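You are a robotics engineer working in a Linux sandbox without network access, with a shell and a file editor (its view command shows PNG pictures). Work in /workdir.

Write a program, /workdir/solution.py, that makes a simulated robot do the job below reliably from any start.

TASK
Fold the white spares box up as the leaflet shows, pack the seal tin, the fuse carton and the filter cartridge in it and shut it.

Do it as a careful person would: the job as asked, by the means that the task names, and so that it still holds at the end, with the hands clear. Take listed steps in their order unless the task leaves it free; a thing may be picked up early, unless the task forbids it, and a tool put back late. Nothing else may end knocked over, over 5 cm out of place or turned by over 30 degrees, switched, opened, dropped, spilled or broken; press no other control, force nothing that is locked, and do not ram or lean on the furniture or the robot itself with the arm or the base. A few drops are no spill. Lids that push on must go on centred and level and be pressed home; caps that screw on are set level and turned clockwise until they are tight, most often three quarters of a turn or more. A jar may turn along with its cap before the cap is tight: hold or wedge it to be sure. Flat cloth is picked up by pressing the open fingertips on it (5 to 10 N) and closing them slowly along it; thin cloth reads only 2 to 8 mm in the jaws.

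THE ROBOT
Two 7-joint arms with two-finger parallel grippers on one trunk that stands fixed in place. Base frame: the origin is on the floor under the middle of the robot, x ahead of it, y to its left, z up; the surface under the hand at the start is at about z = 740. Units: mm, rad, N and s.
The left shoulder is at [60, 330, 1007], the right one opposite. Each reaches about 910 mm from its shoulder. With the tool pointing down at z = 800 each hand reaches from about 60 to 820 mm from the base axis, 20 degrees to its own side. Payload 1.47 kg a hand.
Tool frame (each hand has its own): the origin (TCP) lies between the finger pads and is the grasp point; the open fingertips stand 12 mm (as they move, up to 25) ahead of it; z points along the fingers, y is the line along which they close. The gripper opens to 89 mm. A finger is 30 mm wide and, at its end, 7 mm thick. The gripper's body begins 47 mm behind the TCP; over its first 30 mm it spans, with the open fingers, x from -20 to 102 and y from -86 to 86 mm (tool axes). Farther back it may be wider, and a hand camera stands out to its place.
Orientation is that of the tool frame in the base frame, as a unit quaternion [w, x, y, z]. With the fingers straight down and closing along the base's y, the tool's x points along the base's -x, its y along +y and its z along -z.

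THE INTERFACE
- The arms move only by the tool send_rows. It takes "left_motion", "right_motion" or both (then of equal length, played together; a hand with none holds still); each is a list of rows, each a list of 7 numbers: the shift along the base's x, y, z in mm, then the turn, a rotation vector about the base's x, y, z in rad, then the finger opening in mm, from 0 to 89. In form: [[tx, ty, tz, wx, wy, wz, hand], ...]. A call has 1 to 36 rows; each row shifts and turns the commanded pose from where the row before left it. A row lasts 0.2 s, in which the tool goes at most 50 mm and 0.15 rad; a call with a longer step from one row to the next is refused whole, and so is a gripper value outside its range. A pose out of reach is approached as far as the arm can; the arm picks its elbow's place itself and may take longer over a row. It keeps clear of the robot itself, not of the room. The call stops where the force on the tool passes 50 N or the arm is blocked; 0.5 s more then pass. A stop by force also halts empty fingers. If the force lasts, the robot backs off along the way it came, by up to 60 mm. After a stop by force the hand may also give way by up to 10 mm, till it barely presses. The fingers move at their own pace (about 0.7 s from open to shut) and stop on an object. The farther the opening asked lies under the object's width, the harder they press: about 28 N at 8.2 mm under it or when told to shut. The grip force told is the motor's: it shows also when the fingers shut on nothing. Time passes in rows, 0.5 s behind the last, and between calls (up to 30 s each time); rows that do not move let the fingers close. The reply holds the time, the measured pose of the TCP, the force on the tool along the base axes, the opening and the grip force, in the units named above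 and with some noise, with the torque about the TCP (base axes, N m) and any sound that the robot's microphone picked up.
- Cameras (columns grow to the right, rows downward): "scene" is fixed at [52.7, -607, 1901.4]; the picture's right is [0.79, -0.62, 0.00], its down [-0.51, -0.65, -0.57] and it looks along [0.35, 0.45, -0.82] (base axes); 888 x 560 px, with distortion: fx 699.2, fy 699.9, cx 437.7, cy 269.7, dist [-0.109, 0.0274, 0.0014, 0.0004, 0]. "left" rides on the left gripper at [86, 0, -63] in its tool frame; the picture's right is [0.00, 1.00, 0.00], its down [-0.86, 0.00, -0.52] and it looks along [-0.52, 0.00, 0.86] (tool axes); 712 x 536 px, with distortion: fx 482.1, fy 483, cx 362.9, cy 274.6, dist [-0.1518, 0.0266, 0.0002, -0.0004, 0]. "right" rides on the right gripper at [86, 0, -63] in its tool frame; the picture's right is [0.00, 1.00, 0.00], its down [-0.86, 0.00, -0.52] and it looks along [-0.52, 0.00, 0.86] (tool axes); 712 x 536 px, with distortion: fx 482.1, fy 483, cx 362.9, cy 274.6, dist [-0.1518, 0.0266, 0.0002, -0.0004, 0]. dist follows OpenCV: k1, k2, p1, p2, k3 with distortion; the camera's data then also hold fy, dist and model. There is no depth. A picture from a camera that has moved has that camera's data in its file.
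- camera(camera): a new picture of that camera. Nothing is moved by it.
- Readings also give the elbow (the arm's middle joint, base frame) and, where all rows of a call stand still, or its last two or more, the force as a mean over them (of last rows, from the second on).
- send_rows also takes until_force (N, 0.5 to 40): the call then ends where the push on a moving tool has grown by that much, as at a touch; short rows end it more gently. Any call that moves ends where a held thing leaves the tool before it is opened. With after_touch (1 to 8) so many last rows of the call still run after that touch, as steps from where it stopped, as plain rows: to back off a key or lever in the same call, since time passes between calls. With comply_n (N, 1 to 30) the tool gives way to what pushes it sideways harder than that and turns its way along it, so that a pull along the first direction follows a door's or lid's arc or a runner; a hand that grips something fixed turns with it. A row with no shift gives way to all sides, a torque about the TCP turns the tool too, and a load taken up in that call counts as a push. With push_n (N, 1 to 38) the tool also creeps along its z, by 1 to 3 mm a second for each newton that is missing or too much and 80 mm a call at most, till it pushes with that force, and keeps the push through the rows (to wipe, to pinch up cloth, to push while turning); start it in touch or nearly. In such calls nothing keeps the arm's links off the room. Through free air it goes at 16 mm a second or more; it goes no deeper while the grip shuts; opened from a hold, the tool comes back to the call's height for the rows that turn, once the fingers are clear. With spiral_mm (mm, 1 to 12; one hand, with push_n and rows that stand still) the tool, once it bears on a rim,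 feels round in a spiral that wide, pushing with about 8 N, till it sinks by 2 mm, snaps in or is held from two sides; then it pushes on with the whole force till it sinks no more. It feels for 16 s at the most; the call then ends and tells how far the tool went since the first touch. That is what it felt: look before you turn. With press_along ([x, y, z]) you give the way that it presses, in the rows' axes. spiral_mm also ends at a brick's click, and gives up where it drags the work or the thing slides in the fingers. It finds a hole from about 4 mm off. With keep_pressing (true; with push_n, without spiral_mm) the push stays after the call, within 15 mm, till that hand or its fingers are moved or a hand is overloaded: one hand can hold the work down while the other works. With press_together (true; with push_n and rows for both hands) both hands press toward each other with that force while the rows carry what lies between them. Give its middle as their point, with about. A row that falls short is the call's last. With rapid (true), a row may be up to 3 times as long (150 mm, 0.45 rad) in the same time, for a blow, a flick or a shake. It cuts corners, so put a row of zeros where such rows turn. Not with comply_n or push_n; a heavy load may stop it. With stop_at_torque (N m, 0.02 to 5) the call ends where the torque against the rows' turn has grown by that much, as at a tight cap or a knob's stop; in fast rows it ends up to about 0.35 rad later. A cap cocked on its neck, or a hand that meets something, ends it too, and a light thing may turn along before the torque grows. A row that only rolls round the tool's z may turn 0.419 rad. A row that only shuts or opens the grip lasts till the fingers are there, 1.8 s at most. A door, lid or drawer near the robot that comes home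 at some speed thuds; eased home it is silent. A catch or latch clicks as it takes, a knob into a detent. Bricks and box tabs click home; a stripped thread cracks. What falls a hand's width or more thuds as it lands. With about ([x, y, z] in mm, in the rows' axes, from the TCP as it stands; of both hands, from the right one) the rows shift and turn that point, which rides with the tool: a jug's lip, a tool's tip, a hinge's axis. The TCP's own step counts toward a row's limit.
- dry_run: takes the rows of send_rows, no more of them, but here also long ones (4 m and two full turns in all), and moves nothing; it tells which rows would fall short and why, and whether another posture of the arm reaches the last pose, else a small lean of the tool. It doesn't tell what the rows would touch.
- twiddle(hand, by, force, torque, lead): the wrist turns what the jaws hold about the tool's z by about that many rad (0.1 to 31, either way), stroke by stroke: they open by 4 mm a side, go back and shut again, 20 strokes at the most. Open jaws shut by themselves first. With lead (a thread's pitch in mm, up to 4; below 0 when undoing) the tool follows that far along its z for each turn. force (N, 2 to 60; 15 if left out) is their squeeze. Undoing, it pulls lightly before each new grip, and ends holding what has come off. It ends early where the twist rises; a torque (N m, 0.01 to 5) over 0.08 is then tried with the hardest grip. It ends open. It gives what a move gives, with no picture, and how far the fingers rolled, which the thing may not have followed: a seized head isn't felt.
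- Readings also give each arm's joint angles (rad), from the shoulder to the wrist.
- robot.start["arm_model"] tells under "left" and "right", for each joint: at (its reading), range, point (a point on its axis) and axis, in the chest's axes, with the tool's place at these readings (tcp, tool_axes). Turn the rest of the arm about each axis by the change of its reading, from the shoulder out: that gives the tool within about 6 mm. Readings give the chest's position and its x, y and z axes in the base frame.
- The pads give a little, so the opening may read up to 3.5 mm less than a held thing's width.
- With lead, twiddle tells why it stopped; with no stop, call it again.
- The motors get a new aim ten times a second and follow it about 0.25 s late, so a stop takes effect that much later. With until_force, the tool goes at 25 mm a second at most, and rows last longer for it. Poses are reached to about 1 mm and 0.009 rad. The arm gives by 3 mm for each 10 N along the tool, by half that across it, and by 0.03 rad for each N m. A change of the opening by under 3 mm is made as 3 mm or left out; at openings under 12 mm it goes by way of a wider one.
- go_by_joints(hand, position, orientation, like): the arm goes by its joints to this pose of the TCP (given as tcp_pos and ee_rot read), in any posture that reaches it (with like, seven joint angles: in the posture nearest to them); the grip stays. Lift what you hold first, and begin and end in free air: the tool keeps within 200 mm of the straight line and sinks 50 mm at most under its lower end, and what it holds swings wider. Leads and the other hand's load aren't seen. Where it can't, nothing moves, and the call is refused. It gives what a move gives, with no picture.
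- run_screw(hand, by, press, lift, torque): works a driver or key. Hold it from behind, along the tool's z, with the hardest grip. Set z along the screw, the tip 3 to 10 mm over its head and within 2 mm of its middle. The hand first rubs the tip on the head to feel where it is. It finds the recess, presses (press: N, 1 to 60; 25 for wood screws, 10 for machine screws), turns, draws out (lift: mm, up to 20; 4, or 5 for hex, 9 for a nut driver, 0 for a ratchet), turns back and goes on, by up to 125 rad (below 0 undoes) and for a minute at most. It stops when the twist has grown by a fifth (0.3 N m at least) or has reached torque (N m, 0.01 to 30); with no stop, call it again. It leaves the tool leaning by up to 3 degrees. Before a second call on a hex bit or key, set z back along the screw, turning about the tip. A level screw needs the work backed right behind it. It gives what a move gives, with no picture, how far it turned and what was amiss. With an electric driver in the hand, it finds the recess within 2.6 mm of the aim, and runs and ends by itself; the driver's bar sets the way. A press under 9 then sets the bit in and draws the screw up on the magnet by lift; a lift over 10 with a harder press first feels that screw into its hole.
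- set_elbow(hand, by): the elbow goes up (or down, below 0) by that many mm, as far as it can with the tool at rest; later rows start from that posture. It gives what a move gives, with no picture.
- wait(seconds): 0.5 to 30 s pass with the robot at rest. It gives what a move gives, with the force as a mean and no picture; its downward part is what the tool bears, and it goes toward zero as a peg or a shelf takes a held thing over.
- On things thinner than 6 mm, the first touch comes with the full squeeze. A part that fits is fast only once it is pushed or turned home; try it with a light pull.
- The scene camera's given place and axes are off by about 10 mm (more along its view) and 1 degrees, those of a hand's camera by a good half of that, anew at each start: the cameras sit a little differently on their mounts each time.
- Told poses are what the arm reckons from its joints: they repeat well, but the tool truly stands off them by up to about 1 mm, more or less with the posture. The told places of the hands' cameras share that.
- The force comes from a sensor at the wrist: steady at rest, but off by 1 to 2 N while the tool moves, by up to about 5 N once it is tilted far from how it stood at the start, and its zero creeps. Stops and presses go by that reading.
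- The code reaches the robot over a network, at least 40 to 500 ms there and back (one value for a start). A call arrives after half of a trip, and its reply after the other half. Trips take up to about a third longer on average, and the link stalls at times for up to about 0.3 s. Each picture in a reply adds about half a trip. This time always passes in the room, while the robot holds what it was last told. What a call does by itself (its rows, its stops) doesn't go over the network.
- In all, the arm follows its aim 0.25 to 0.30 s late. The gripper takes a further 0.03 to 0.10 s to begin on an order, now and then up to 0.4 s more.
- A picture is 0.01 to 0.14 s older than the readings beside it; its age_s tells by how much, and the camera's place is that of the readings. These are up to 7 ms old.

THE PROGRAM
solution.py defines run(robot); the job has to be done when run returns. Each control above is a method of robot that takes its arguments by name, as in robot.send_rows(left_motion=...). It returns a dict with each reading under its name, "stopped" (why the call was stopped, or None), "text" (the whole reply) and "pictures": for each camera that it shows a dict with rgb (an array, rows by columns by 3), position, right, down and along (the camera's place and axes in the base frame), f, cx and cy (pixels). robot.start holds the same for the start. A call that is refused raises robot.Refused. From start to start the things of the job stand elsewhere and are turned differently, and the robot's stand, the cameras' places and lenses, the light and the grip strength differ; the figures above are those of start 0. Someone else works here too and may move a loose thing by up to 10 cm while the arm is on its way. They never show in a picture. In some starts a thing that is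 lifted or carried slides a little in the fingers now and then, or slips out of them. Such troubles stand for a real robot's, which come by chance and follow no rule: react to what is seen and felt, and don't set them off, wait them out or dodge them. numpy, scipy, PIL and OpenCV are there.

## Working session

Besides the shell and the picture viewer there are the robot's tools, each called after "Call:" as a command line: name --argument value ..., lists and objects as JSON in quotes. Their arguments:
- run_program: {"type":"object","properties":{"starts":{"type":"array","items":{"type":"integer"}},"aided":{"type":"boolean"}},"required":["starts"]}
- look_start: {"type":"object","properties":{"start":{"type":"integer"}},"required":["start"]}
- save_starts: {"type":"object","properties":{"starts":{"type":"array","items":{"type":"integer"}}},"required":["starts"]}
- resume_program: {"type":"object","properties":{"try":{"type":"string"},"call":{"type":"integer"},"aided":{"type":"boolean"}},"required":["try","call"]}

Start 0 reads:
time_s: 0.0
left_tcp_pos: [435.9, 156.1, 1021.3]
left_ee_rot: [0.0, -0.001, 1.0, 0.0]
left_wrist_force: [0.0, 0.0, 0.0]
left_moment: [0.0, 0.0, 0.0]
left_width: 88.9
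left_gripper_force: 0.1
left_joint angles: [0.693, -0.222, -0.236, 2.112, -0.054, 1.246, -2.66]
left_elbow: [56.0, 349.1, 1303.9]
right_tcp_pos: [402.8, -227.4, 1044.4]
right_ee_rot: [0.0, 0.0, 1.0, 0.0]
right_wrist_force: [0.0, 0.0, 0.0]
right_moment: [0.0, 0.0, 0.0]
right_width: 88.9
right_gripper_force: 0.1
right_joint angles: [1.346, -0.656, -0.791, 2.196, -0.452, 1.454, -2.416]
right_elbow: [63.0, -484.0, 1262.1]
chest position: [0.1, 0.0, 1006.9]
chest axes: [[1.0, 0.0004, 0.0], [-0.0004, 1.0, 0.0], [0.0, 0.0, 1.0]]
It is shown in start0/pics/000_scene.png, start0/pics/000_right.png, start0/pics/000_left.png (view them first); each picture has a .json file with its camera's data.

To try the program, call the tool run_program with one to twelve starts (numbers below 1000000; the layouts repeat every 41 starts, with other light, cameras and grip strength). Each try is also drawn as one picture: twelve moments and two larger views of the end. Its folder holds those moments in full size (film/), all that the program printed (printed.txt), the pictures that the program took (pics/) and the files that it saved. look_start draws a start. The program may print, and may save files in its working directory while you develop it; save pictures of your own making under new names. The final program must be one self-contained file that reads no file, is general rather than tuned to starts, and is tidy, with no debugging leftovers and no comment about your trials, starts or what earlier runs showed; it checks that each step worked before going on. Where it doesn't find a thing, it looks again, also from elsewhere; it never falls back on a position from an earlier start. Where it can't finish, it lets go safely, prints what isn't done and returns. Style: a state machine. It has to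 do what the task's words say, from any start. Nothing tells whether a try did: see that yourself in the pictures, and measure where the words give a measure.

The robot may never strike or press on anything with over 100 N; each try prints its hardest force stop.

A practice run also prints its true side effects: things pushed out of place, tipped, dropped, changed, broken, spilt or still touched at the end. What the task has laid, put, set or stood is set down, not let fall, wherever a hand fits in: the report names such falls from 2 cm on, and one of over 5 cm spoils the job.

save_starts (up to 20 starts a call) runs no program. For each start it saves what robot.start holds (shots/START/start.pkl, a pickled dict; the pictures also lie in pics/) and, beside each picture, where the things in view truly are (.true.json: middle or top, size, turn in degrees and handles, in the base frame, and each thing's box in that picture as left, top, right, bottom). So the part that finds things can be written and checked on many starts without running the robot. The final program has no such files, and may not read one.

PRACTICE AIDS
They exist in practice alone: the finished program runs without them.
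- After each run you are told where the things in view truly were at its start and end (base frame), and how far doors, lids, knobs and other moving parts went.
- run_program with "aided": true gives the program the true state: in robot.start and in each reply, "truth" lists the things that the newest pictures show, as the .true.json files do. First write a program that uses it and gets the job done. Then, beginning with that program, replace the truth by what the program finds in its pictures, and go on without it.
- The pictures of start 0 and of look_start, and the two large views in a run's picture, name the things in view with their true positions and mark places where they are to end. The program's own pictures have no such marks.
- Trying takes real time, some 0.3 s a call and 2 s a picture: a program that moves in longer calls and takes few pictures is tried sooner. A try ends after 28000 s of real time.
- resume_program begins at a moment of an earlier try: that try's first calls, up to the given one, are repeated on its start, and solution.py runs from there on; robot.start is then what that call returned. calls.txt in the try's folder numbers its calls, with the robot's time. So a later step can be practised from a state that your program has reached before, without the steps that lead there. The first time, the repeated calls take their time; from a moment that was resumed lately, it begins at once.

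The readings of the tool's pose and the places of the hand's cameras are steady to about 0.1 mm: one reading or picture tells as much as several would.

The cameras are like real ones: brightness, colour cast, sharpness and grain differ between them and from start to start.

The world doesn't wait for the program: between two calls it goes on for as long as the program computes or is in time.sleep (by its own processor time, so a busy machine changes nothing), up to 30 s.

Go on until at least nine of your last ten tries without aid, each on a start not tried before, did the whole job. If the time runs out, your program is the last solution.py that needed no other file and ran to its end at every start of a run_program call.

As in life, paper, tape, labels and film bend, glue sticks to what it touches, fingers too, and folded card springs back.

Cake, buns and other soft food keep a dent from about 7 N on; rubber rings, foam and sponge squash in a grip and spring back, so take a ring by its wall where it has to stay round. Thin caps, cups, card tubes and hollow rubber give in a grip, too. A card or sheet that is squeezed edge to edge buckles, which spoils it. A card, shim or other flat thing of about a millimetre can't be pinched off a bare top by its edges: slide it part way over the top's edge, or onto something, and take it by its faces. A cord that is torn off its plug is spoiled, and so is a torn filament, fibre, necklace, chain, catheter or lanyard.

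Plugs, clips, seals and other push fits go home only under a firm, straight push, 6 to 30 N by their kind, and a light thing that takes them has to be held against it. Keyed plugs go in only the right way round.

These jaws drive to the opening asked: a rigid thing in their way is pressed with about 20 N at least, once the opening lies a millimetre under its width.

```bash
cd /workdir; ls -laR . | head -50; cat start0/pics/*.json
```

```text
.:
total 16
drwxr-xr-x  4 agent agent 4096 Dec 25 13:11 .
drwxr-xr-x 22 root  root  4096 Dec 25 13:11 ..
drwxr-xr-x  2 agent agent 4096 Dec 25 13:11 pics
drwxr-xr-x  3 agent agent 4096 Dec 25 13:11 start0

./pics:
total 8
drwxr-xr-x 2 agent agent 4096 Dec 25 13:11 .
drwxr-xr-x 4 agent agent 4096 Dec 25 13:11 ..

./start0:
total 12
drwxr-xr-x 3 agent agent 4096 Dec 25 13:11 .
drwxr-xr-x 4 agent agent 4096 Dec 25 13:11 ..
drwxr-xr-x 2 agent agent 4096 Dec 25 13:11 pics

./start0/pics:
total 1768
drwxr-xr-x 2 agent agent   4096 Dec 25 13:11 .
drwxr-xr-x 3 agent agent   4096 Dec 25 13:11 ..
-rw-r--r-- 1 agent agent    272 Jan  1  1970 000_left.json
-rw-r--r-- 1 agent agent 510431 Jan  1  1970 000_left.png
-rw-r--r-- 1 agent agent    273 Jan  1  1970 000_right.json
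-rw-r--r-- 1 agent agent 478236 Jan  1  1970 000_right.png
-rw-r--r-- 1 agent agent    271 Jan  1  1970 000_scene.json
-rw-r--r-- 1 agent agent 796327 Jan  1  1970 000_scene.png
{"position": [349.9, 156.5, 1084.6], "right": [-0.0024, 1.0, 0.0007], "down": [0.8556, 0.0018, 0.5177], "along": [0.5177, 0.0019, -0.8556], "f": 482.1, "cx": 362.9, "cy": 274.6, "fy": 483.0, "dist": [-0.1518, 0.0266, 0.0002, -0.0004, 0], "model": "radial", "age_s": 0.041}{"position": [316.5, -227.3, 1108.2], "right": [-0.0019, 1.0, 0.0004], "down": [0.8556, 0.0013, 0.5177], "along": [0.5177, 0.0014, -0.8556], "f": 482.1, "cx": 362.9, "cy": 274.6, "fy": 483.0, "dist": [-0.1518, 0.0266, 0.0002, -0.0004, 0], "model": "radial", "age_s": 0.031}{"position": [52.7, -607.0, 1901.4], "right": [0.7874, -0.6165, 0.0], "down": [-0.5082, -0.649, -0.5662], "along": [0.349, 0.4458, -0.8243], "f": 699.2, "cx": 437.7, "cy": 269.7, "fy": 699.9, "dist": [-0.109, 0.0274, 0.0014, 0.0004, 0], "model": "radial", "age_s": 0.078}
```

View /workdir/start0/pics/000_scene.png

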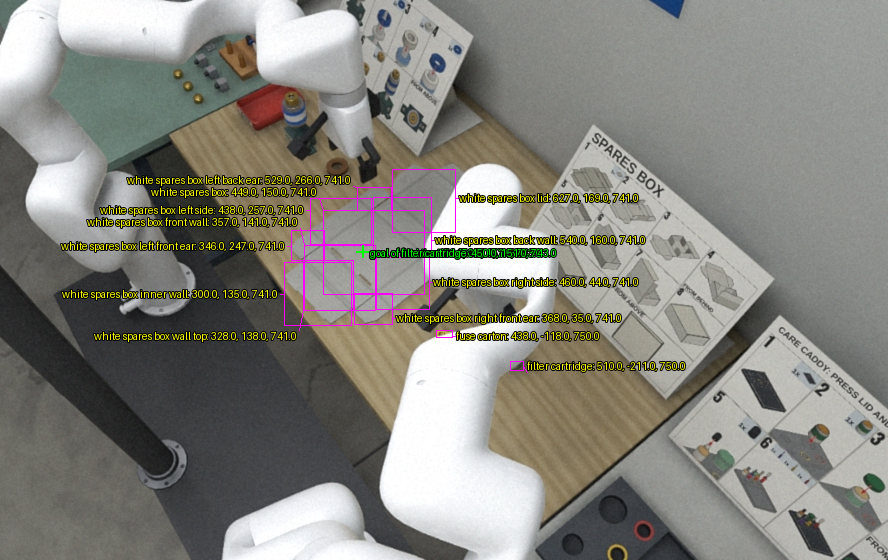

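View /workdir/start0/pics/000_right.png

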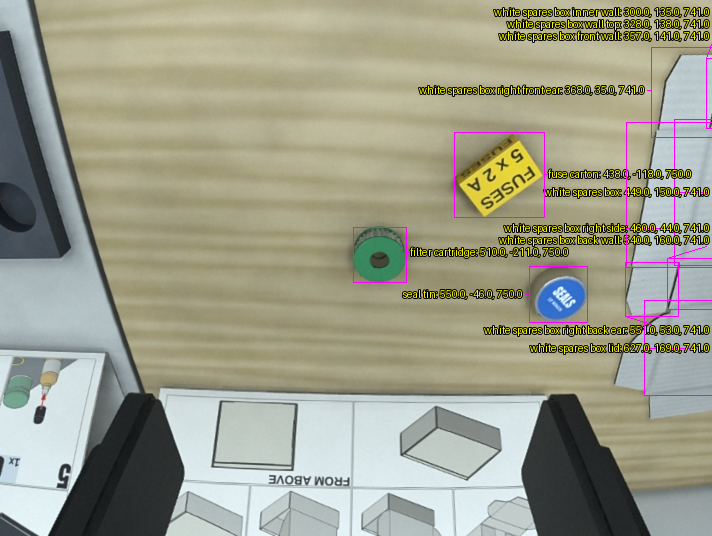

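View /workdir/start0/pics/000_left.png

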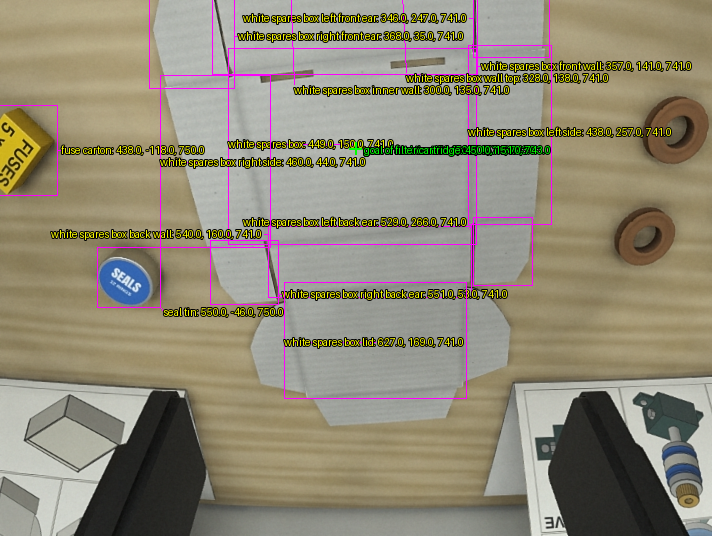

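Call:
save_starts --starts '[0,1,2,3,4,5,6,7,8,9,10,11,12,13,14,15,16,17,18,19]'

```text
shots/0: start.pkl, pics/000_scene.true.json, pics/000_right.true.json, pics/000_left.true.json
shots/1: start.pkl, pics/000_scene.true.json, pics/000_right.true.json, pics/000_left.true.json
shots/2: start.pkl, pics/000_scene.true.json, pics/000_right.true.json, pics/000_left.true.json
shots/3: start.pkl, pics/000_scene.true.json, pics/000_right.true.json, pics/000_left.true.json
shots/4: start.pkl, pics/000_scene.true.json, pics/000_right.true.json, pics/000_left.true.json
shots/5: start.pkl, pics/000_scene.true.json, pics/000_right.true.json, pics/000_left.true.json
shots/6: start.pkl, pics/000_scene.true.json, pics/000_right.true.json, pics/000_left.true.json
shots/7: start.pkl, pics/000_scene.true.json, pics/000_right.true.json, pics/000_left.true.json
shots/8: start.pkl, pics/000_scene.true.json, pics/000_right.true.json, pics/000_left.true.json
shots/9: start.pkl, pics/000_scene.true.json, pics/000_right.true.json, pics/000_left.true.json
shots/10: start.pkl, pics/000_scene.true.json, pics/000_right.true.json, pics/000_left.true.json
shots/11: start.pkl, pics/000_scene.true.json, pics/000_right.true.json, pics/000_left.true.json
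shots/12: start.pkl, pics/000_scene.true.json, pics/000_right.true.json, pics/000_left.true.json
shots/13: start.pkl, pics/000_scene.true.json, pics/000_right.true.json, pics/000_left.true.json
shots/14: start.pkl, pics/000_scene.true.json, pics/000_right.true.json, pics/000_left.true.json
shots/15: start.pkl, pics/000_scene.true.json, pics/000_right.true.json, pics/000_left.true.json
shots/16: start.pkl, pics/000_scene.true.json, pics/000_right.true.json, pics/000_left.true.json
shots/17: start.pkl, pics/000_scene.true.json, pics/000_right.true.json, pics/000_left.true.json
shots/18: start.pkl, pics/000_scene.true.json, pics/000_right.true.json, pics/000_left.true.json
shots/19: start.pkl, pics/000_scene.true.json, pics/000_right.true.json, pics/000_left.true.json
```

```bash
cd /workdir; nproc; free -g; python3 -c "import sys,numpy,scipy,cv2;print(sys.version,numpy.__version__,scipy.__version__,cv2.__version__)"; pip list 2>/dev/null | head -50
```

```text
2
               total        used        free      shared  buff/cache   available
Mem:               3           0           3           0           0           3
Swap:              0           0           0
3.13.15 (main, Aug  5 2026, 12:25:43) [GCC 15.3.0] 2.3.5 1.16.1 4.12.0
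```

Call:
save_starts --starts '[20,21,22,23,24,25,26,27,28,29]'

```text
shots/20: start.pkl, pics/000_scene.true.json, pics/000_right.true.json, pics/000_left.true.json
shots/21: start.pkl, pics/000_scene.true.json, pics/000_right.true.json, pics/000_left.true.json
shots/22: start.pkl, pics/000_scene.true.json, pics/000_right.true.json, pics/000_left.true.json
shots/23: start.pkl, pics/000_scene.true.json, pics/000_right.true.json, pics/000_left.true.json
shots/24: start.pkl, pics/000_scene.true.json, pics/000_right.true.json, pics/000_left.true.json
shots/25: start.pkl, pics/000_scene.true.json, pics/000_right.true.json, pics/000_left.true.json
shots/26: start.pkl, pics/000_scene.true.json, pics/000_right.true.json, pics/000_left.true.json
shots/27: start.pkl, pics/000_scene.true.json, pics/000_right.true.json, pics/000_left.true.json
shots/28: start.pkl, pics/000_scene.true.json, pics/000_right.true.json, pics/000_left.true.json
shots/29: start.pkl, pics/000_scene.true.json, pics/000_right.true.json, pics/000_left.true.json
```

```bash
cd /workdir; ls -R shots/0; for f in shots/0/pics/*.true.json; do echo $f; cat $f; echo; done; python3 -c "
import pickle
s=pickle.load(open('shots/0/start.pkl','rb'))
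for k,v in s.items():
    if k=='pictures':
        for c,p in v.items(): print(c,{a:(b.shape if hasattr(b,'shape') and b.ndim>1 else b) for a,b in p.items()})
    else: print(k,repr(v))
"
```

```text
shots/0:
pics
start.pkl

shots/0/pics:
000_left.json
000_left.png
000_left.true.json
000_right.json
000_right.png
000_right.true.json
000_scene.json
000_scene.png
000_scene.true.json
shots/0/pics/000_left.true.json
{"time_s": 0.0, "things": [{"name": "white spares box", "centre": [449.0, 150.0, 741.0], "size": [163.0, 133.0, 3.0], "yaw": -84.0, "tilt": 0, "foot_top_z": [740.0, 743.0], "box": [228, 48, 476, 244]}, {"name": "seal tin", "centre": [550.0, -46.0, 750.0], "size": [50.0, 50.0, 20.0], "yaw": 47.0, "tilt": 0, "foot_top_z": [740.0, 760.0], "box": [97, 247, 160, 307]}, {"name": "white spares box inside", "top": [450.0, 151.0, 743.0], "size": [136.0, 96.0], "yaw": -84.0}, {"name": "fuse carton", "centre": [438.0, -118.0, 750.0], "size": [56.0, 36.0, 20.0], "yaw": -50.0, "tilt": 0, "foot_top_z": [740.0, 760.0], "box": [-19, 105, 57, 195]}, {"name": "filter cartridge", "centre": [510.0, -211.0, 750.0], "size": [44.0, 42.0, 20.0], "yaw": -146.0, "tilt": 0, "foot_top_z": [740.0, 760.0]}, {"name": "white spares box front wall", "centre": [357.0, 141.0, 741.0], "moves": "turns", "axis": [-0.1, 0.99, 0.0], "pivot": [382.0, 144.0, 741.0], "now": -0.0, "shut_open": [90.0, 0.0], "box": [212, -26, 477, 74]}, {"name": "white spares box left side", "centre": [438.0, 257.0, 741.0], "moves": "turns", "axis": [0.99, 0.1, 0.0], "pivot": [440.0, 232.0, 741.0], "now": -0.0, "shut_open": [90.0, 0.0], "box": [468, 45, 551, 224]}, {"name": "white spares box back wall", "centre": [540.0, 160.0, 741.0], "moves": "turns", "axis": [0.1, -0.99, 0.0], "pivot": [515.0, 157.0, 741.0], "now": -0.0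, "shut_open": [90.0, 0.0], "box": [268, 226, 471, 297]}, {"name": "white spares box wall top", "centre": [328.0, 138.0, 741.0], "moves": "turns", "axis": [-0.1, 0.99, 0.0], "pivot": [332.0, 138.0, 741.0], "now": -0.0, "shut_open": [90.0, 0.0], "box": [220, -28, 402, -6]}, {"name": "white spares box right side", "centre": [460.0, 44.0, 741.0], "moves": "turns", "axis": [-0.99, -0.1, 0.0], "pivot": [457.0, 69.0, 741.0], "now": -0.0, "shut_open": [90.0, 0.0], "box": [160, 75, 270, 247]}, {"name": "white spares box left front ear", "centre": [346.0, 247.0, 741.0], "handles": [[324.0, 235.0, 741.0]], "moves": "turns", "axis": [-0.1, 0.99, 0.0], "pivot": [375.0, 251.0, 741.0], "now": -0.0, "shut_open": [90.0, 0.0], "box": [473, -26, 549, 57]}, {"name": "white spares box inner wall", "centre": [300.0, 135.0, 741.0], "handles": [[283.0, 133.0, 741.0]], "moves": "turns", "axis": [-0.1, 0.99, 0.0], "pivot": [325.0, 138.0, 741.0], "now": -0.0, "shut_open": [90.0, 0.0], "box": [218, -27, 290, -16]}, {"name": "white spares box right front ear", "centre": [368.0, 35.0, 741.0], "handles": [[345.0, 36.0, 741.0]], "moves": "turns", "axis": [-0.1, 0.99, 0.0], "pivot": [397.0, 37.0, 741.0], "now": -0.0, "shut_open": [90.0, 0.0], "box": [149, -15, 234, 88]}, {"name": "white spares box left back ear", "centre": [529.0, 266.0, 741.0], "handles": [[552.0, 258.0, 741.0]], "moves": "turns", "axis": [0.1, -0.99, 0.0], "pivot": [500.0, 264.0, 741.0], "now": 0.0, "shut_open": [90.0, 0.0], "box": [473, 217, 532, 285]}, {"name": "white spares box right back ear", "centre": [551.0, 53.0, 741.0], "handles": [[572.0, 60.0, 741.0]], "moves": "turns", "axis": [0.1, -0.99, 0.0], "pivot": [522.0, 50.0, 741.0], "now": 0.0, "shut_open": [90.0, 0.0], "box": [210, 240, 278, 304]}, {"name": "white spares box lid",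 "centre": [627.0, 169.0, 741.0], "moves": "turns", "axis": [0.1, -0.99, 0.0], "pivot": [566.0, 162.0, 741.0], "now": -0.0, "shut_open": [90.0, 0.0], "box": [284, 282, 466, 398]}]}
shots/0/pics/000_right.true.json
{"time_s": 0.0, "things": [{"name": "white spares box", "centre": [449.0, 150.0, 741.0], "size": [163.0, 133.0, 3.0], "yaw": -84.0, "tilt": 0, "foot_top_z": [740.0, 743.0], "box": [674, 119, 745, 265]}, {"name": "seal tin", "centre": [550.0, -46.0, 750.0], "size": [50.0, 50.0, 20.0], "yaw": 47.0, "tilt": 0, "foot_top_z": [740.0, 760.0], "box": [529, 266, 587, 322]}, {"name": "white spares box inside", "top": [450.0, 151.0, 743.0], "size": [136.0, 96.0], "yaw": -84.0}, {"name": "fuse carton", "centre": [438.0, -118.0, 750.0], "size": [56.0, 36.0, 20.0], "yaw": -50.0, "tilt": 0, "foot_top_z": [740.0, 760.0], "box": [454, 132, 544, 217]}, {"name": "filter cartridge", "centre": [510.0, -211.0, 750.0], "size": [44.0, 42.0, 20.0], "yaw": -146.0, "tilt": 0, "foot_top_z": [740.0, 760.0], "box": [353, 227, 406, 282]}, {"name": "white spares box front wall", "centre": [357.0, 141.0, 741.0], "moves": "turns", "axis": [-0.1, 0.99, 0.0], "pivot": [382.0, 144.0, 741.0], "now": -0.0, "shut_open": [90.0, 0.0], "box": [706, 58, 740, 128]}, {"name": "white spares box left side", "centre": [438.0, 257.0, 741.0], "moves": "turns", "axis": [0.99, 0.1, 0.0], "pivot": [440.0, 232.0, 741.0], "now": -0.0, "shut_open": [90.0, 0.0]}, {"name": "white spares box back wall", "centre": [540.0, 160.0, 741.0], "moves": "turns", "axis": [0.1, -0.99, 0.0], "pivot": [515.0, 157.0, 741.0], "now": -0.0, "shut_open": [90.0, 0.0], "box": [667, 258, 745, 309]}, {"name": "white spares box wall top", "centre": [328.0, 138.0, 741.0], "moves": "turns", "axis": [-0.1, 0.99, 0.0], "pivot": [332.0, 138.0, 741.0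], "now": -0.0, "shut_open": [90.0, 0.0], "box": [725, 52, 734, 62]}, {"name": "white spares box right side", "centre": [460.0, 44.0, 741.0], "moves": "turns", "axis": [-0.99, -0.1, 0.0], "pivot": [457.0, 69.0, 741.0], "now": -0.0, "shut_open": [90.0, 0.0], "box": [626, 122, 717, 267]}, {"name": "white spares box left front ear", "centre": [346.0, 247.0, 741.0], "handles": [[324.0, 235.0, 741.0]], "moves": "turns", "axis": [-0.1, 0.99, 0.0], "pivot": [375.0, 251.0, 741.0], "now": -0.0, "shut_open": [90.0, 0.0]}, {"name": "white spares box inner wall", "centre": [300.0, 135.0, 741.0], "handles": [[283.0, 133.0, 741.0]], "moves": "turns", "axis": [-0.1, 0.99, 0.0], "pivot": [325.0, 138.0, 741.0], "now": -0.0, "shut_open": [90.0, 0.0], "box": [725, 36, 733, 53]}, {"name": "white spares box right front ear", "centre": [368.0, 35.0, 741.0], "handles": [[345.0, 36.0, 741.0]], "moves": "turns", "axis": [-0.1, 0.99, 0.0], "pivot": [397.0, 37.0, 741.0], "now": -0.0, "shut_open": [90.0, 0.0], "box": [651, 47, 729, 137]}, {"name": "white spares box left back ear", "centre": [529.0, 266.0, 741.0], "handles": [[552.0, 258.0, 741.0]], "moves": "turns", "axis": [0.1, -0.99, 0.0], "pivot": [500.0, 264.0, 741.0], "now": 0.0, "shut_open": [90.0, 0.0]}, {"name": "white spares box right back ear", "centre": [551.0, 53.0, 741.0], "handles": [[572.0, 60.0, 741.0]], "moves": "turns", "axis": [0.1, -0.99, 0.0], "pivot": [522.0, 50.0, 741.0], "now": 0.0, "shut_open": [90.0, 0.0], "box": [625, 262, 678, 316]}, {"name": "white spares box lid", "centre": [627.0, 169.0, 741.0], "moves": "turns", "axis": [0.1, -0.99, 0.0], "pivot": [566.0, 162.0, 741.0], "now": -0.0, "shut_open": [90.0, 0.0], "box": [644, 300, 745, 395]}]}
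shots/0/pics/000_scene.true.json
{"time_s": 0.0, "things": [{"name": "white spares box", "centre": [449.0, 150.0, 741.0], "size": [163.0, 133.0, 3.0], "yaw": -84.0, "tilt": 0, "foot_top_z": [740.0, 743.0], "box": [323, 210, 424, 294]}, {"name": "seal tin", "centre": [550.0, -46.0, 750.0], "size": [50.0, 50.0, 20.0], "yaw": 47.0, "tilt": 0, "foot_top_z": [740.0, 760.0]}, {"name": "white spares box inside", "top": [450.0, 151.0, 743.0], "size": [136.0, 96.0], "yaw": -84.0}, {"name": "fuse carton", "centre": [438.0, -118.0, 750.0], "size": [56.0, 36.0, 20.0], "yaw": -50.0, "tilt": 0, "foot_top_z": [740.0, 760.0], "box": [436, 330, 452, 337]}, {"name": "filter cartridge", "centre": [510.0, -211.0, 750.0], "size": [44.0, 42.0, 20.0], "yaw": -146.0, "tilt": 0, "foot_top_z": [740.0, 760.0], "box": [510, 361, 523, 370]}, {"name": "white spares box front wall", "centre": [357.0, 141.0, 741.0], "moves": "turns", "axis": [-0.1, 0.99, 0.0], "pivot": [382.0, 144.0, 741.0], "now": -0.0, "shut_open": [90.0, 0.0], "box": [304, 245, 375, 310]}, {"name": "white spares box left side", "centre": [438.0, 257.0, 741.0], "moves": "turns", "axis": [0.99, 0.1, 0.0], "pivot": [440.0, 232.0, 741.0], "now": -0.0, "shut_open": [90.0, 0.0], "box": [310, 198, 371, 244]}, {"name": "white spares box back wall", "centre": [540.0, 160.0, 741.0], "moves": "turns", "axis": [0.1, -0.99, 0.0], "pivot": [515.0, 157.0, 741.0], "now": -0.0, "shut_open": [90.0, 0.0], "box": [373, 197, 431, 254]}, {"name": "white spares box wall top", "centre": [328.0, 138.0, 741.0], "moves": "turns", "axis": [-0.1, 0.99, 0.0], "pivot": [332.0, 138.0, 741.0], "now": -0.0, "shut_open": [90.0, 0.0], "box": [303, 260, 353, 310]}, {"name": "white spares box right side", "centre": [460.0, 44.0, 741.0], "moves": "turns", "axis": [-0.99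, -0.1, 0.0], "pivot": [457.0, 69.0, 741.0], "now": -0.0, "shut_open": [90.0, 0.0], "box": [376, 257, 429, 309]}, {"name": "white spares box left front ear", "centre": [346.0, 247.0, 741.0], "handles": [[324.0, 235.0, 741.0]], "moves": "turns", "axis": [-0.1, 0.99, 0.0], "pivot": [375.0, 251.0, 741.0], "now": -0.0, "shut_open": [90.0, 0.0], "box": [291, 230, 324, 260]}, {"name": "white spares box inner wall", "centre": [300.0, 135.0, 741.0], "handles": [[283.0, 133.0, 741.0]], "moves": "turns", "axis": [-0.1, 0.99, 0.0], "pivot": [325.0, 138.0, 741.0], "now": -0.0, "shut_open": [90.0, 0.0], "box": [284, 262, 351, 325]}, {"name": "white spares box right front ear", "centre": [368.0, 35.0, 741.0], "handles": [[345.0, 36.0, 741.0]], "moves": "turns", "axis": [-0.1, 0.99, 0.0], "pivot": [397.0, 37.0, 741.0], "now": -0.0, "shut_open": [90.0, 0.0], "box": [354, 293, 392, 324]}, {"name": "white spares box left back ear", "centre": [529.0, 266.0, 741.0], "handles": [[552.0, 258.0, 741.0]], "moves": "turns", "axis": [0.1, -0.99, 0.0], "pivot": [500.0, 264.0, 741.0], "now": 0.0, "shut_open": [90.0, 0.0], "box": [357, 187, 391, 210]}, {"name": "white spares box right back ear", "centre": [551.0, 53.0, 741.0], "handles": [[572.0, 60.0, 741.0]], "moves": "turns", "axis": [0.1, -0.99, 0.0], "pivot": [522.0, 50.0, 741.0], "now": 0.0, "shut_open": [90.0, 0.0]}, {"name": "white spares box lid", "centre": [627.0, 169.0, 741.0], "moves": "turns", "axis": [0.1, -0.99, 0.0], "pivot": [566.0, 162.0, 741.0], "now": -0.0, "shut_open": [90.0, 0.0], "box": [392, 169, 455, 232]}]}
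stopped None
text 'time_s: 0.0\nleft_tcp_pos: [435.9, 156.1, 1021.3]\nleft_ee_rot: [0.0, -0.001, 1.0, 0.0]\nleft_wrist_force: [0.0, 0.0, 0.0]\nleft_moment: [0.0, 0.0, 0.0]\nleft_width: 88.9\nleft_gripper_force: 0.1\nleft_joint angles: [0.693, -0.222, -0.236, 2.112, -0.054, 1.246, -2.66]\nleft_elbow: [56.0, 349.1, 1303.9]\nright_tcp_pos: [402.8, -227.4, 1044.4]\nright_ee_rot: [0.0, 0.0, 1.0, 0.0]\nright_wrist_force: [0.0, 0.0, 0.0]\nright_moment: [0.0, 0.0, 0.0]\nright_width: 88.9\nright_gripper_force: 0.1\nright_joint angles: [1.346, -0.656, -0.791, 2.196, -0.452, 1.454, -2.416]\nright_elbow: [63.0, -484.0, 1262.1]\nchest position: [0.1, 0.0, 1006.9]\nchest axes: [[1.0, 0.0004, 0.0], [-0.0004, 1.0, 0.0], [0.0, 0.0, 1.0]]'
time_s 0.0
left_tcp_pos [435.9, 156.1, 1021.3]
left_ee_rot [0.0, -0.001, 1.0, 0.0]
left_wrist_force [0.0, 0.0, 0.0]
left_moment [0.0, 0.0, 0.0]
left_width 88.9
left_gripper_force 0.1
left_joint angles [0.693, -0.222, -0.236, 2.112, -0.054, 1.246, -2.66]
left_elbow [56.0, 349.1, 1303.9]
right_tcp_pos [402.8, -227.4, 1044.4]
right_ee_rot [0.0, 0.0, 1.0, 0.0]
right_wrist_force [0.0, 0.0, 0.0]
right_moment [0.0, 0.0, 0.0]
right_width 88.9
right_gripper_force 0.1
right_joint angles [1.346, -0.656, -0.791, 2.196, -0.452, 1.454, -2.416]
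right_elbow [63.0, -484.0, 1262.1]
chest position [0.1, 0.0, 1006.9]
chest axes [[1.0, 0.0004, 0.0], [-0.0004, 1.0, 0.0], [0.0, 0.0, 1.0]]
scene {'position': array([  52.7, -607. , 1901.4]), 'right': array([ 0.7874, -0.6165,  0.    ]), 'down': array([-0.5082, -0.649 , -0.5662]), 'along': array([ 0.349 ,  0.4458, -0.8243]), 'f': 699.2, 'cx': 437.7, 'cy': 269.7, 'fy': 699.9, 'dist': array([-0.109 ,  0.0274,  0.0014,  0.0004,  0.    ]), 'model': 'radial', 'age_s': 0.078, 'rgb': (560, 888, 3)}
right {'position': array([ 316.5, -227.3, 1108.2]), 'right': array([-1.9e-03,  1.0e+00,  4.0e-04]), 'down': array([0.8556, 0.0013, 0.5177]), 'along': array([ 0.5177,  0.0014, -0.8556]), 'f': 482.1, 'cx': 362.9, 'cy': 274.6, 'fy': 483.0, 'dist': array([-0.1518,  0.0266,  0.0002, -0.0004,  0.    ]), 'model': 'radial', 'age_s': 0.031, 'rgb': (536, 712, 3)}
left {'position': array([ 349.9,  156.5, 1084.6]), 'right': array([-2.4e-03,  1.0e+00,  7.0e-04]), 'down': array([0.8556, 0.0018, 0.5177]), 'along': array([ 0.5177,  0.0019, -0.8556]), 'f': 482.1, 'cx': 362.9, 'cy': 274.6, 'fy': 483.0, 'dist': array([-0.1518,  0.0266,  0.0002, -0.0004,  0.    ]), 'model': 'radial', 'age_s': 0.041, 'rgb': (536, 712, 3)}
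arm_model {'left': {'at': [0.69359, -0.22166, -0.23632, 2.11167, -0.05428, 1.24582, -2.66075], 'range': [[-3.05433, 3.05433], [-2.02458, 2.05949], [-3.05433, 3.05433], [-0.05236, 3.15905], [-3.05433, 3.05433], [-1.65806, 3.10669], [-3.05433, 3.05433]], 'point': [[60.0, 330.0, 0.0], [60.0, 330.0, 0.0], [10.5, 371.2, 285.8], [56.6, 348.8, 297.1], [368.4, 191.2, 261.1], [368.4, 191.2, 261.1], [435.8, 156.1, 164.1]], 'axis': [[0.0, 0.0, -1.0], [0.6393, 0.7689, 0.0], [0.169, -0.1405, -0.9755], [0.4459, 0.8936, -0.0515], [-0.8406, 0.4378, 0.319], [0.462, 0.8869, 0.0], [-0.0003, 0.0001, 1.0]], 'slides': [False, False, False, False, False, False, False], 'tcp': [435.8, 156.0, 14.4], 'tool_axes': [[-1.0, -0.0007, -0.0003], [-0.0007, 1.0, -0.0001], [0.0003, -0.0001, -1.0]]}, 'right': {'at': [1.34635, -0.65572, -0.79133, 2.1958, -0.45221, 1.45456, -2.41519], 'range': [[-3.05433, 3.05433], [-2.02458, 2.05949], [-3.05433, 3.05433], [-0.05236, 3.15905], [-3.05433, 3.05433], [-1.65806, 3.10669], [-3.05433, 3.05433]], 'point': [[60.0, -330.0, 0.0], [60.0, -330.0, 0.0], [20.2, -504.2, 232.2], [63.2, -483.9, 254.7], [345.9, -277.8, 284.2], [345.9, -277.8, 284.2], [402.7, -227.4, 187.2]], 'axis': [[0.0, 0.0, 1.0], [-0.9749, 0.2225, 0.0], [-0.1357, -0.5944, 0.7926], [-0.5598, 0.7061, 0.4336], [0.7423, 0.6599, -0.1162], [-0.6645, 0.7473, -0.0004], [0.0001, -0.0005, -1.0]], 'slides': [False, False, False, False, False, False, False], 'tcp': [402.7, -227.5, 37.4], 'tool_axes': [[-1.0, -0.0004, -0.0001], [-0.0004, 1.0, -0.0005], [0.0001, -0.0005, -1.0]]}}
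```

```bash
cd /workdir; mkdir -p tmp; python3 -c "
import json,glob,pickle,numpy as np
from PIL import Image
for i in range(30):
    T={}
    for c in ['scene','left','right']:
        for t in json.load(open(f'shots/{i}/pics/000_{c}.true.json'))['things']: T[t['name']]=t
    s=pickle.load(open(f'shots/{i}/start.pkl','rb'))
    b=T.get('white spares box',{})
    print(i,b.get('centre'),b.get('size'),b.get('yaw'),[(n[:4],T[n]['centre'],T[n]['size'],T[n]['yaw']) for n in ['seal tin','fuse carton','filter cartridge'] if n in T], [n for n in T if 'white' not in n and n not in ['seal tin','fuse carton','filter cartridge']], s['left_tcp_pos'],s['right_tcp_pos'])
ims=[]
for k in range(0,30,6):
    W=Image.new('RGB',(888*2,560*3))
    for j in range(6):
        s=pickle.load(open(f'shots/{k+j}/start.pkl','rb'))
        W.paste(Image.fromarray(s['pictures']['scene']['rgb']),((j%2)*888,(j//2)*560))
    W.save(f'tmp/scenes{k}.png')
"
```

```text
0 [449.0, 150.0, 741.0] [163.0, 133.0, 3.0] -84.0 [('seal', [550.0, -46.0, 750.0], [50.0, 50.0, 20.0], 47.0), ('fuse', [438.0, -118.0, 750.0], [56.0, 36.0, 20.0], -50.0), ('filt', [510.0, -211.0, 750.0], [44.0, 42.0, 20.0], -146.0)] [] [435.9, 156.1, 1021.3] [402.8, -227.4, 1044.4]
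1 [456.0, 159.0, 741.0] [163.0, 133.0, 3.0] -104.0 [('seal', [355.0, -111.0, 750.0], [50.0, 50.0, 20.0], -165.0), ('fuse', [629.0, -131.0, 750.0], [56.0, 36.0, 20.0], 78.0), ('filt', [553.0, -98.0, 750.0], [44.0, 42.0, 20.0], -35.0)] [] [413.2, 209.4, 1081.6] [434.2, -160.9, 1063.8]
2 [550.0, 147.0, 741.0] [163.0, 133.0, 3.0] -99.0 [('seal', [473.0, -130.0, 750.0], [50.0, 50.0, 20.0], -126.0), ('fuse', [432.0, -51.0, 750.0], [56.0, 36.0, 20.0], -22.0), ('filt', [560.0, -172.0, 750.0], [44.0, 42.0, 20.0], -38.0)] ['worn seal'] [440.6, 141.0, 1003.4] [421.1, -192.4, 1061.1]
3 [635.0, 233.0, 741.0] [163.0, 133.0, 3.0] 113.0 [('seal', [485.0, -15.0, 750.0], [50.0, 50.0, 20.0], -65.0), ('fuse', [530.0, -113.0, 750.0], [56.0, 36.0, 20.0], -30.0), ('filt', [660.0, -119.0, 750.0], [44.0, 42.0, 20.0], -80.0)] ['worn seal', 'knurled piston nut', 'follower plate'] [389.8, 250.3, 1065.4] [372.6, -122.1, 1075.9]
4 [507.0, 108.0, 741.0] [163.0, 133.0, 3.0] -108.0 [('seal', [595.0, -245.0, 750.0], [50.0, 50.0, 20.0], -118.0), ('fuse', [344.0, -96.0, 750.0], [56.0, 36.0, 20.0], 85.0), ('filt', [460.0, -141.0, 750.0], [44.0, 42.0, 20.0], -129.0)] ['box leaflet'] [383.5, 79.3, 1063.3] [445.1, -277.0, 1007.2]
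5 [455.0, 99.0, 741.0] [163.0, 133.0, 3.0] -98.0 [('seal', [652.0, -258.0, 750.0], [50.0, 50.0, 20.0], 94.0), ('fuse', [421.0, -93.0, 750.0], [56.0, 36.0, 20.0], 115.0), ('filt', [389.0, -227.0, 750.0], [44.0, 42.0, 20.0], 43.0)] ['worn seal'] [462.9, 175.6, 1024.7] [460.9, -244.7, 1034.1]
6 [564.0, 133.0, 741.0] [163.0, 133.0, 3.0] -105.0 [('seal', [361.0, -179.0, 750.0], [50.0, 50.0, 20.0], 114.0), ('fuse', [483.0, -184.0, 750.0], [56.0, 36.0, 20.0], -169.0), ('filt', [531.0, -260.0, 750.0], [44.0, 42.0, 20.0], 1.0)] ['knurled piston nut', 'worn seal', 'follower plate', 'new seal'] [425.9, 180.7, 1082.9] [421.4, -190.6, 1058.2]
7 [473.0, 129.0, 741.0] [163.0, 133.0, 3.0] -83.0 [('seal', [398.0, -76.0, 750.0], [50.0, 50.0, 20.0], -81.0), ('fuse', [490.0, -64.0, 750.0], [56.0, 36.0, 20.0], 64.0), ('filt', [483.0, -192.0, 750.0], [44.0, 42.0, 20.0], 33.0)] ['worn seal'] [541.3, 202.4, 982.5] [442.4, -134.9, 1018.5]
8 [552.0, 152.0, 741.0] [163.0, 133.0, 3.0] -106.0 [('seal', [343.0, 33.0, 750.0], [50.0, 50.0, 20.0], 160.0), ('fuse', [537.0, -150.0, 750.0], [56.0, 36.0, 20.0], -18.0), ('filt', [439.0, -26.0, 750.0], [44.0, 42.0, 20.0], 116.0)] ['worn seal'] [485.6, 223.1, 975.5] [436.0, -156.8, 1050.9]
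9 [577.0, -41.0, 741.0] [163.0, 133.0, 3.0] -44.0 [('seal', [455.0, -256.0, 750.0], [50.0, 50.0, 20.0], -28.0), ('fuse', [724.0, -211.0, 750.0], [56.0, 36.0, 20.0], -118.0), ('filt', [690.0, -294.0, 750.0], [44.0, 42.0, 20.0], 34.0)] ['worn seal', 'knurled piston nut'] [382.7, 80.7, 1061.2] [380.0, -263.9, 1074.9]
10 [529.0, 168.0, 741.0] [163.0, 133.0, 3.0] -106.0 [('seal', [564.0, -178.0, 750.0], [50.0, 50.0, 20.0], 144.0), ('fuse', [544.0, -95.0, 750.0], [56.0, 36.0, 20.0], -138.0), ('filt', [660.0, -138.0, 750.0], [44.0, 42.0, 20.0], 131.0)] ['worn seal', 'follower plate'] [418.5, 197.3, 1062.2] [428.9, -174.2, 1075.7]
11 [446.0, 20.0, 741.0] [163.0, 133.0, 3.0] -85.0 [('seal', [605.0, -186.0, 750.0], [50.0, 50.0, 20.0], -36.0), ('fuse', [450.0, -268.0, 750.0], [56.0, 36.0, 20.0], -65.0), ('filt', [529.0, -254.0, 750.0], [44.0, 42.0, 20.0], 173.0)] ['grease tub'] [389.9, 35.4, 1081.5] [392.3, -362.4, 1058.2]
12 [483.0, 100.0, 741.0] [163.0, 133.0, 3.0] -107.0 [('seal', [299.0, -30.0, 750.0], [50.0, 50.0, 20.0], -173.0), ('fuse', [394.0, -212.0, 750.0], [56.0, 36.0, 20.0], -146.0), ('filt', [386.0, -126.0, 750.0], [44.0, 42.0, 20.0], 119.0)] ['box leaflet', 'worn seal', 'new seal'] [424.8, 183.8, 1049.0] [467.3, -258.6, 972.2]
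13 [384.0, -74.0, 741.0] [163.0, 133.0, 3.0] -61.0 [('seal', [591.0, -199.0, 750.0], [50.0, 50.0, 20.0], -12.0), ('fuse', [484.0, -237.0, 750.0], [56.0, 36.0, 20.0], 165.0), ('filt', [428.0, -306.0, 750.0], [44.0, 42.0, 20.0], -173.0)] [] [461.2, 38.7, 1005.3] [455.3, -450.6, 1041.6]
14 [530.0, 95.0, 741.0] [163.0, 133.0, 3.0] -65.0 [('seal', [486.0, -126.0, 750.0], [50.0, 50.0, 20.0], 81.0), ('fuse', [680.0, -90.0, 750.0], [56.0, 36.0, 20.0], -43.0), ('filt', [630.0, -275.0, 750.0], [44.0, 42.0, 20.0], 164.0)] ['worn seal'] [423.2, 186.6, 1049.1] [425.4, -181.5, 1057.2]
15 [441.0, 52.0, 741.0] [163.0, 133.0, 3.0] -100.0 [('seal', [482.0, -196.0, 750.0], [50.0, 50.0, 20.0], 169.0), ('fuse', [320.0, -130.0, 750.0], [56.0, 36.0, 20.0], 36.0), ('filt', [574.0, -186.0, 750.0], [44.0, 42.0, 20.0], 169.0)] ['knurled piston nut', 'follower plate', 'worn seal', 'new seal', 'guide ring'] [436.0, 155.8, 1047.6] [382.2, -260.4, 1083.2]
16 [522.0, 93.0, 741.0] [163.0, 133.0, 3.0] -85.0 [('seal', [495.0, -168.0, 750.0], [50.0, 50.0, 20.0], 32.0), ('filt', [566.0, -125.0, 750.0], [44.0, 42.0, 20.0], -179.0)] ['box leaflet'] [481.9, 119.4, 1033.8] [566.8, -350.2, 972.0]
17 [484.0, 144.0, 741.0] [163.0, 133.0, 3.0] -72.0 [('seal', [492.0, -67.0, 750.0], [50.0, 50.0, 20.0], 102.0), ('fuse', [338.0, -28.0, 750.0], [56.0, 36.0, 20.0], -45.0), ('filt', [581.0, -60.0, 750.0], [44.0, 42.0, 20.0], 153.0)] ['box leaflet', 'worn seal', 'knurled piston nut', 'follower plate', 'new seal'] [467.5, 258.4, 982.8] [575.5, -207.7, 980.0]
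18 [460.0, 173.0, 741.0] [163.0, 133.0, 3.0] -84.0 [('seal', [407.0, -59.0, 750.0], [50.0, 50.0, 20.0], -41.0), ('fuse', [559.0, -133.0, 750.0], [56.0, 36.0, 20.0], -4.0), ('filt', [410.0, -140.0, 750.0], [44.0, 42.0, 20.0], -43.0)] ['worn seal', 'knurled piston nut'] [410.3, 214.0, 1044.3] [408.7, -217.0, 1081.4]
19 [497.0, 161.0, 741.0] [163.0, 133.0, 3.0] -103.0 [('seal', [528.0, -171.0, 750.0], [50.0, 50.0, 20.0], 33.0), ('fuse', [404.0, -10.0, 750.0], [56.0, 36.0, 20.0], -161.0), ('filt', [637.0, -87.0, 750.0], [44.0, 42.0, 20.0], 172.0)] [] [438.7, 147.3, 1041.4] [440.1, -142.9, 1017.3]
20 [580.0, 123.0, 741.0] [163.0, 133.0, 3.0] 66.0 [('seal', [670.0, -108.0, 750.0], [50.0, 50.0, 20.0], -144.0), ('fuse', [466.0, -79.0, 750.0], [56.0, 36.0, 20.0], -24.0), ('filt', [434.0, -173.0, 750.0], [44.0, 42.0, 20.0], -100.0)] ['box leaflet', 'worn seal'] [413.8, 207.3, 1038.4] [582.8, -262.9, 1000.2]
21 [385.0, 100.0, 741.0] [163.0, 133.0, 3.0] -88.0 [('seal', [424.0, -128.0, 750.0], [50.0, 50.0, 20.0], -60.0), ('fuse', [331.0, -146.0, 750.0], [56.0, 36.0, 20.0], -96.0), ('filt', [520.0, -154.0, 750.0], [44.0, 42.0, 20.0], 75.0)] ['box leaflet'] [368.8, 130.7, 1076.2] [530.8, -250.4, 983.3]
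22 [522.0, 235.0, 741.0] [163.0, 133.0, 3.0] -76.0 [('seal', [445.0, 22.0, 750.0], [50.0, 50.0, 20.0], 89.0), ('fuse', [370.0, 33.0, 750.0], [56.0, 36.0, 20.0], -85.0), ('filt', [557.0, 28.0, 750.0], [44.0, 42.0, 20.0], -153.0)] ['knurled piston nut', 'follower plate', 'new seal', 'guide ring', 'worn seal'] [487.0, 411.3, 1078.7] [459.5, -56.5, 1041.5]
23 [530.0, 202.0, 741.0] [163.0, 133.0, 3.0] -86.0 [('seal', [353.0, -115.0, 750.0], [50.0, 50.0, 20.0], 120.0), ('fuse', [374.0, -40.0, 750.0], [56.0, 36.0, 20.0], 7.0), ('filt', [515.0, -2.0, 750.0], [44.0, 42.0, 20.0], 157.0)] ['box leaflet', 'worn seal'] [397.2, 237.7, 1071.1] [453.0, -95.9, 1021.1]
24 [420.0, 84.0, 741.0] [163.0, 133.0, 3.0] -108.0 [('seal', [621.0, -193.0, 750.0], [50.0, 50.0, 20.0], 154.0), ('fuse', [512.0, -194.0, 750.0], [56.0, 36.0, 20.0], -94.0), ('filt', [378.0, -111.0, 750.0], [44.0, 42.0, 20.0], 116.0)] [] [453.3, 92.2, 1019.0] [431.3, -288.5, 1035.1]
25 [493.0, 204.0, 741.0] [163.0, 133.0, 3.0] -87.0 [('seal', [540.0, -88.0, 750.0], [50.0, 50.0, 20.0], -86.0), ('fuse', [493.0, -12.0, 750.0], [56.0, 36.0, 20.0], -80.0), ('filt', [471.0, -177.0, 750.0], [44.0, 42.0, 20.0], 157.0)] ['worn seal'] [386.5, 254.3, 1053.9] [434.2, -159.6, 1018.0]
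26 [539.0, 55.0, 741.0] [163.0, 133.0, 3.0] -92.0 [('seal', [623.0, -129.0, 750.0], [50.0, 50.0, 20.0], 12.0), ('fuse', [494.0, -146.0, 750.0], [56.0, 36.0, 20.0], -100.0), ('filt', [582.0, -306.0, 750.0], [44.0, 42.0, 20.0], 65.0)] ['worn seal'] [451.6, 102.4, 1014.2] [476.1, -241.0, 1013.4]
27 [505.0, 71.0, 741.0] [163.0, 133.0, 3.0] -64.0 [('seal', [393.0, -173.0, 750.0], [50.0, 50.0, 20.0], -160.0), ('fuse', [570.0, -185.0, 750.0], [56.0, 36.0, 20.0], 12.0), ('filt', [650.0, -107.0, 750.0], [44.0, 42.0, 20.0], 90.0)] [] [438.0, 149.8, 1069.3] [405.9, -222.7, 1038.9]
28 [569.0, 183.0, 741.0] [163.0, 133.0, 3.0] -95.0 [('seal', [451.0, -93.0, 750.0], [50.0, 50.0, 20.0], 156.0), ('fuse', [642.0, -60.0, 750.0], [56.0, 36.0, 20.0], 148.0), ('filt', [610.0, -160.0, 750.0], [44.0, 42.0, 20.0], -14.0)] ['box leaflet', 'worn seal'] [434.7, 160.2, 1033.6] [521.8, -234.1, 980.3]
29 [490.0, 116.0, 741.0] [163.0, 133.0, 3.0] -72.0 [('seal', [606.0, -88.0, 750.0], [50.0, 50.0, 20.0], -31.0), ('fuse', [472.0, -134.0, 750.0], [56.0, 36.0, 20.0], -1.0), ('filt', [528.0, -67.0, 750.0], [44.0, 42.0, 20.0], 17.0)] ['box leaflet'] [482.2, 205.2, 976.1] [593.4, -261.0, 993.0]
```

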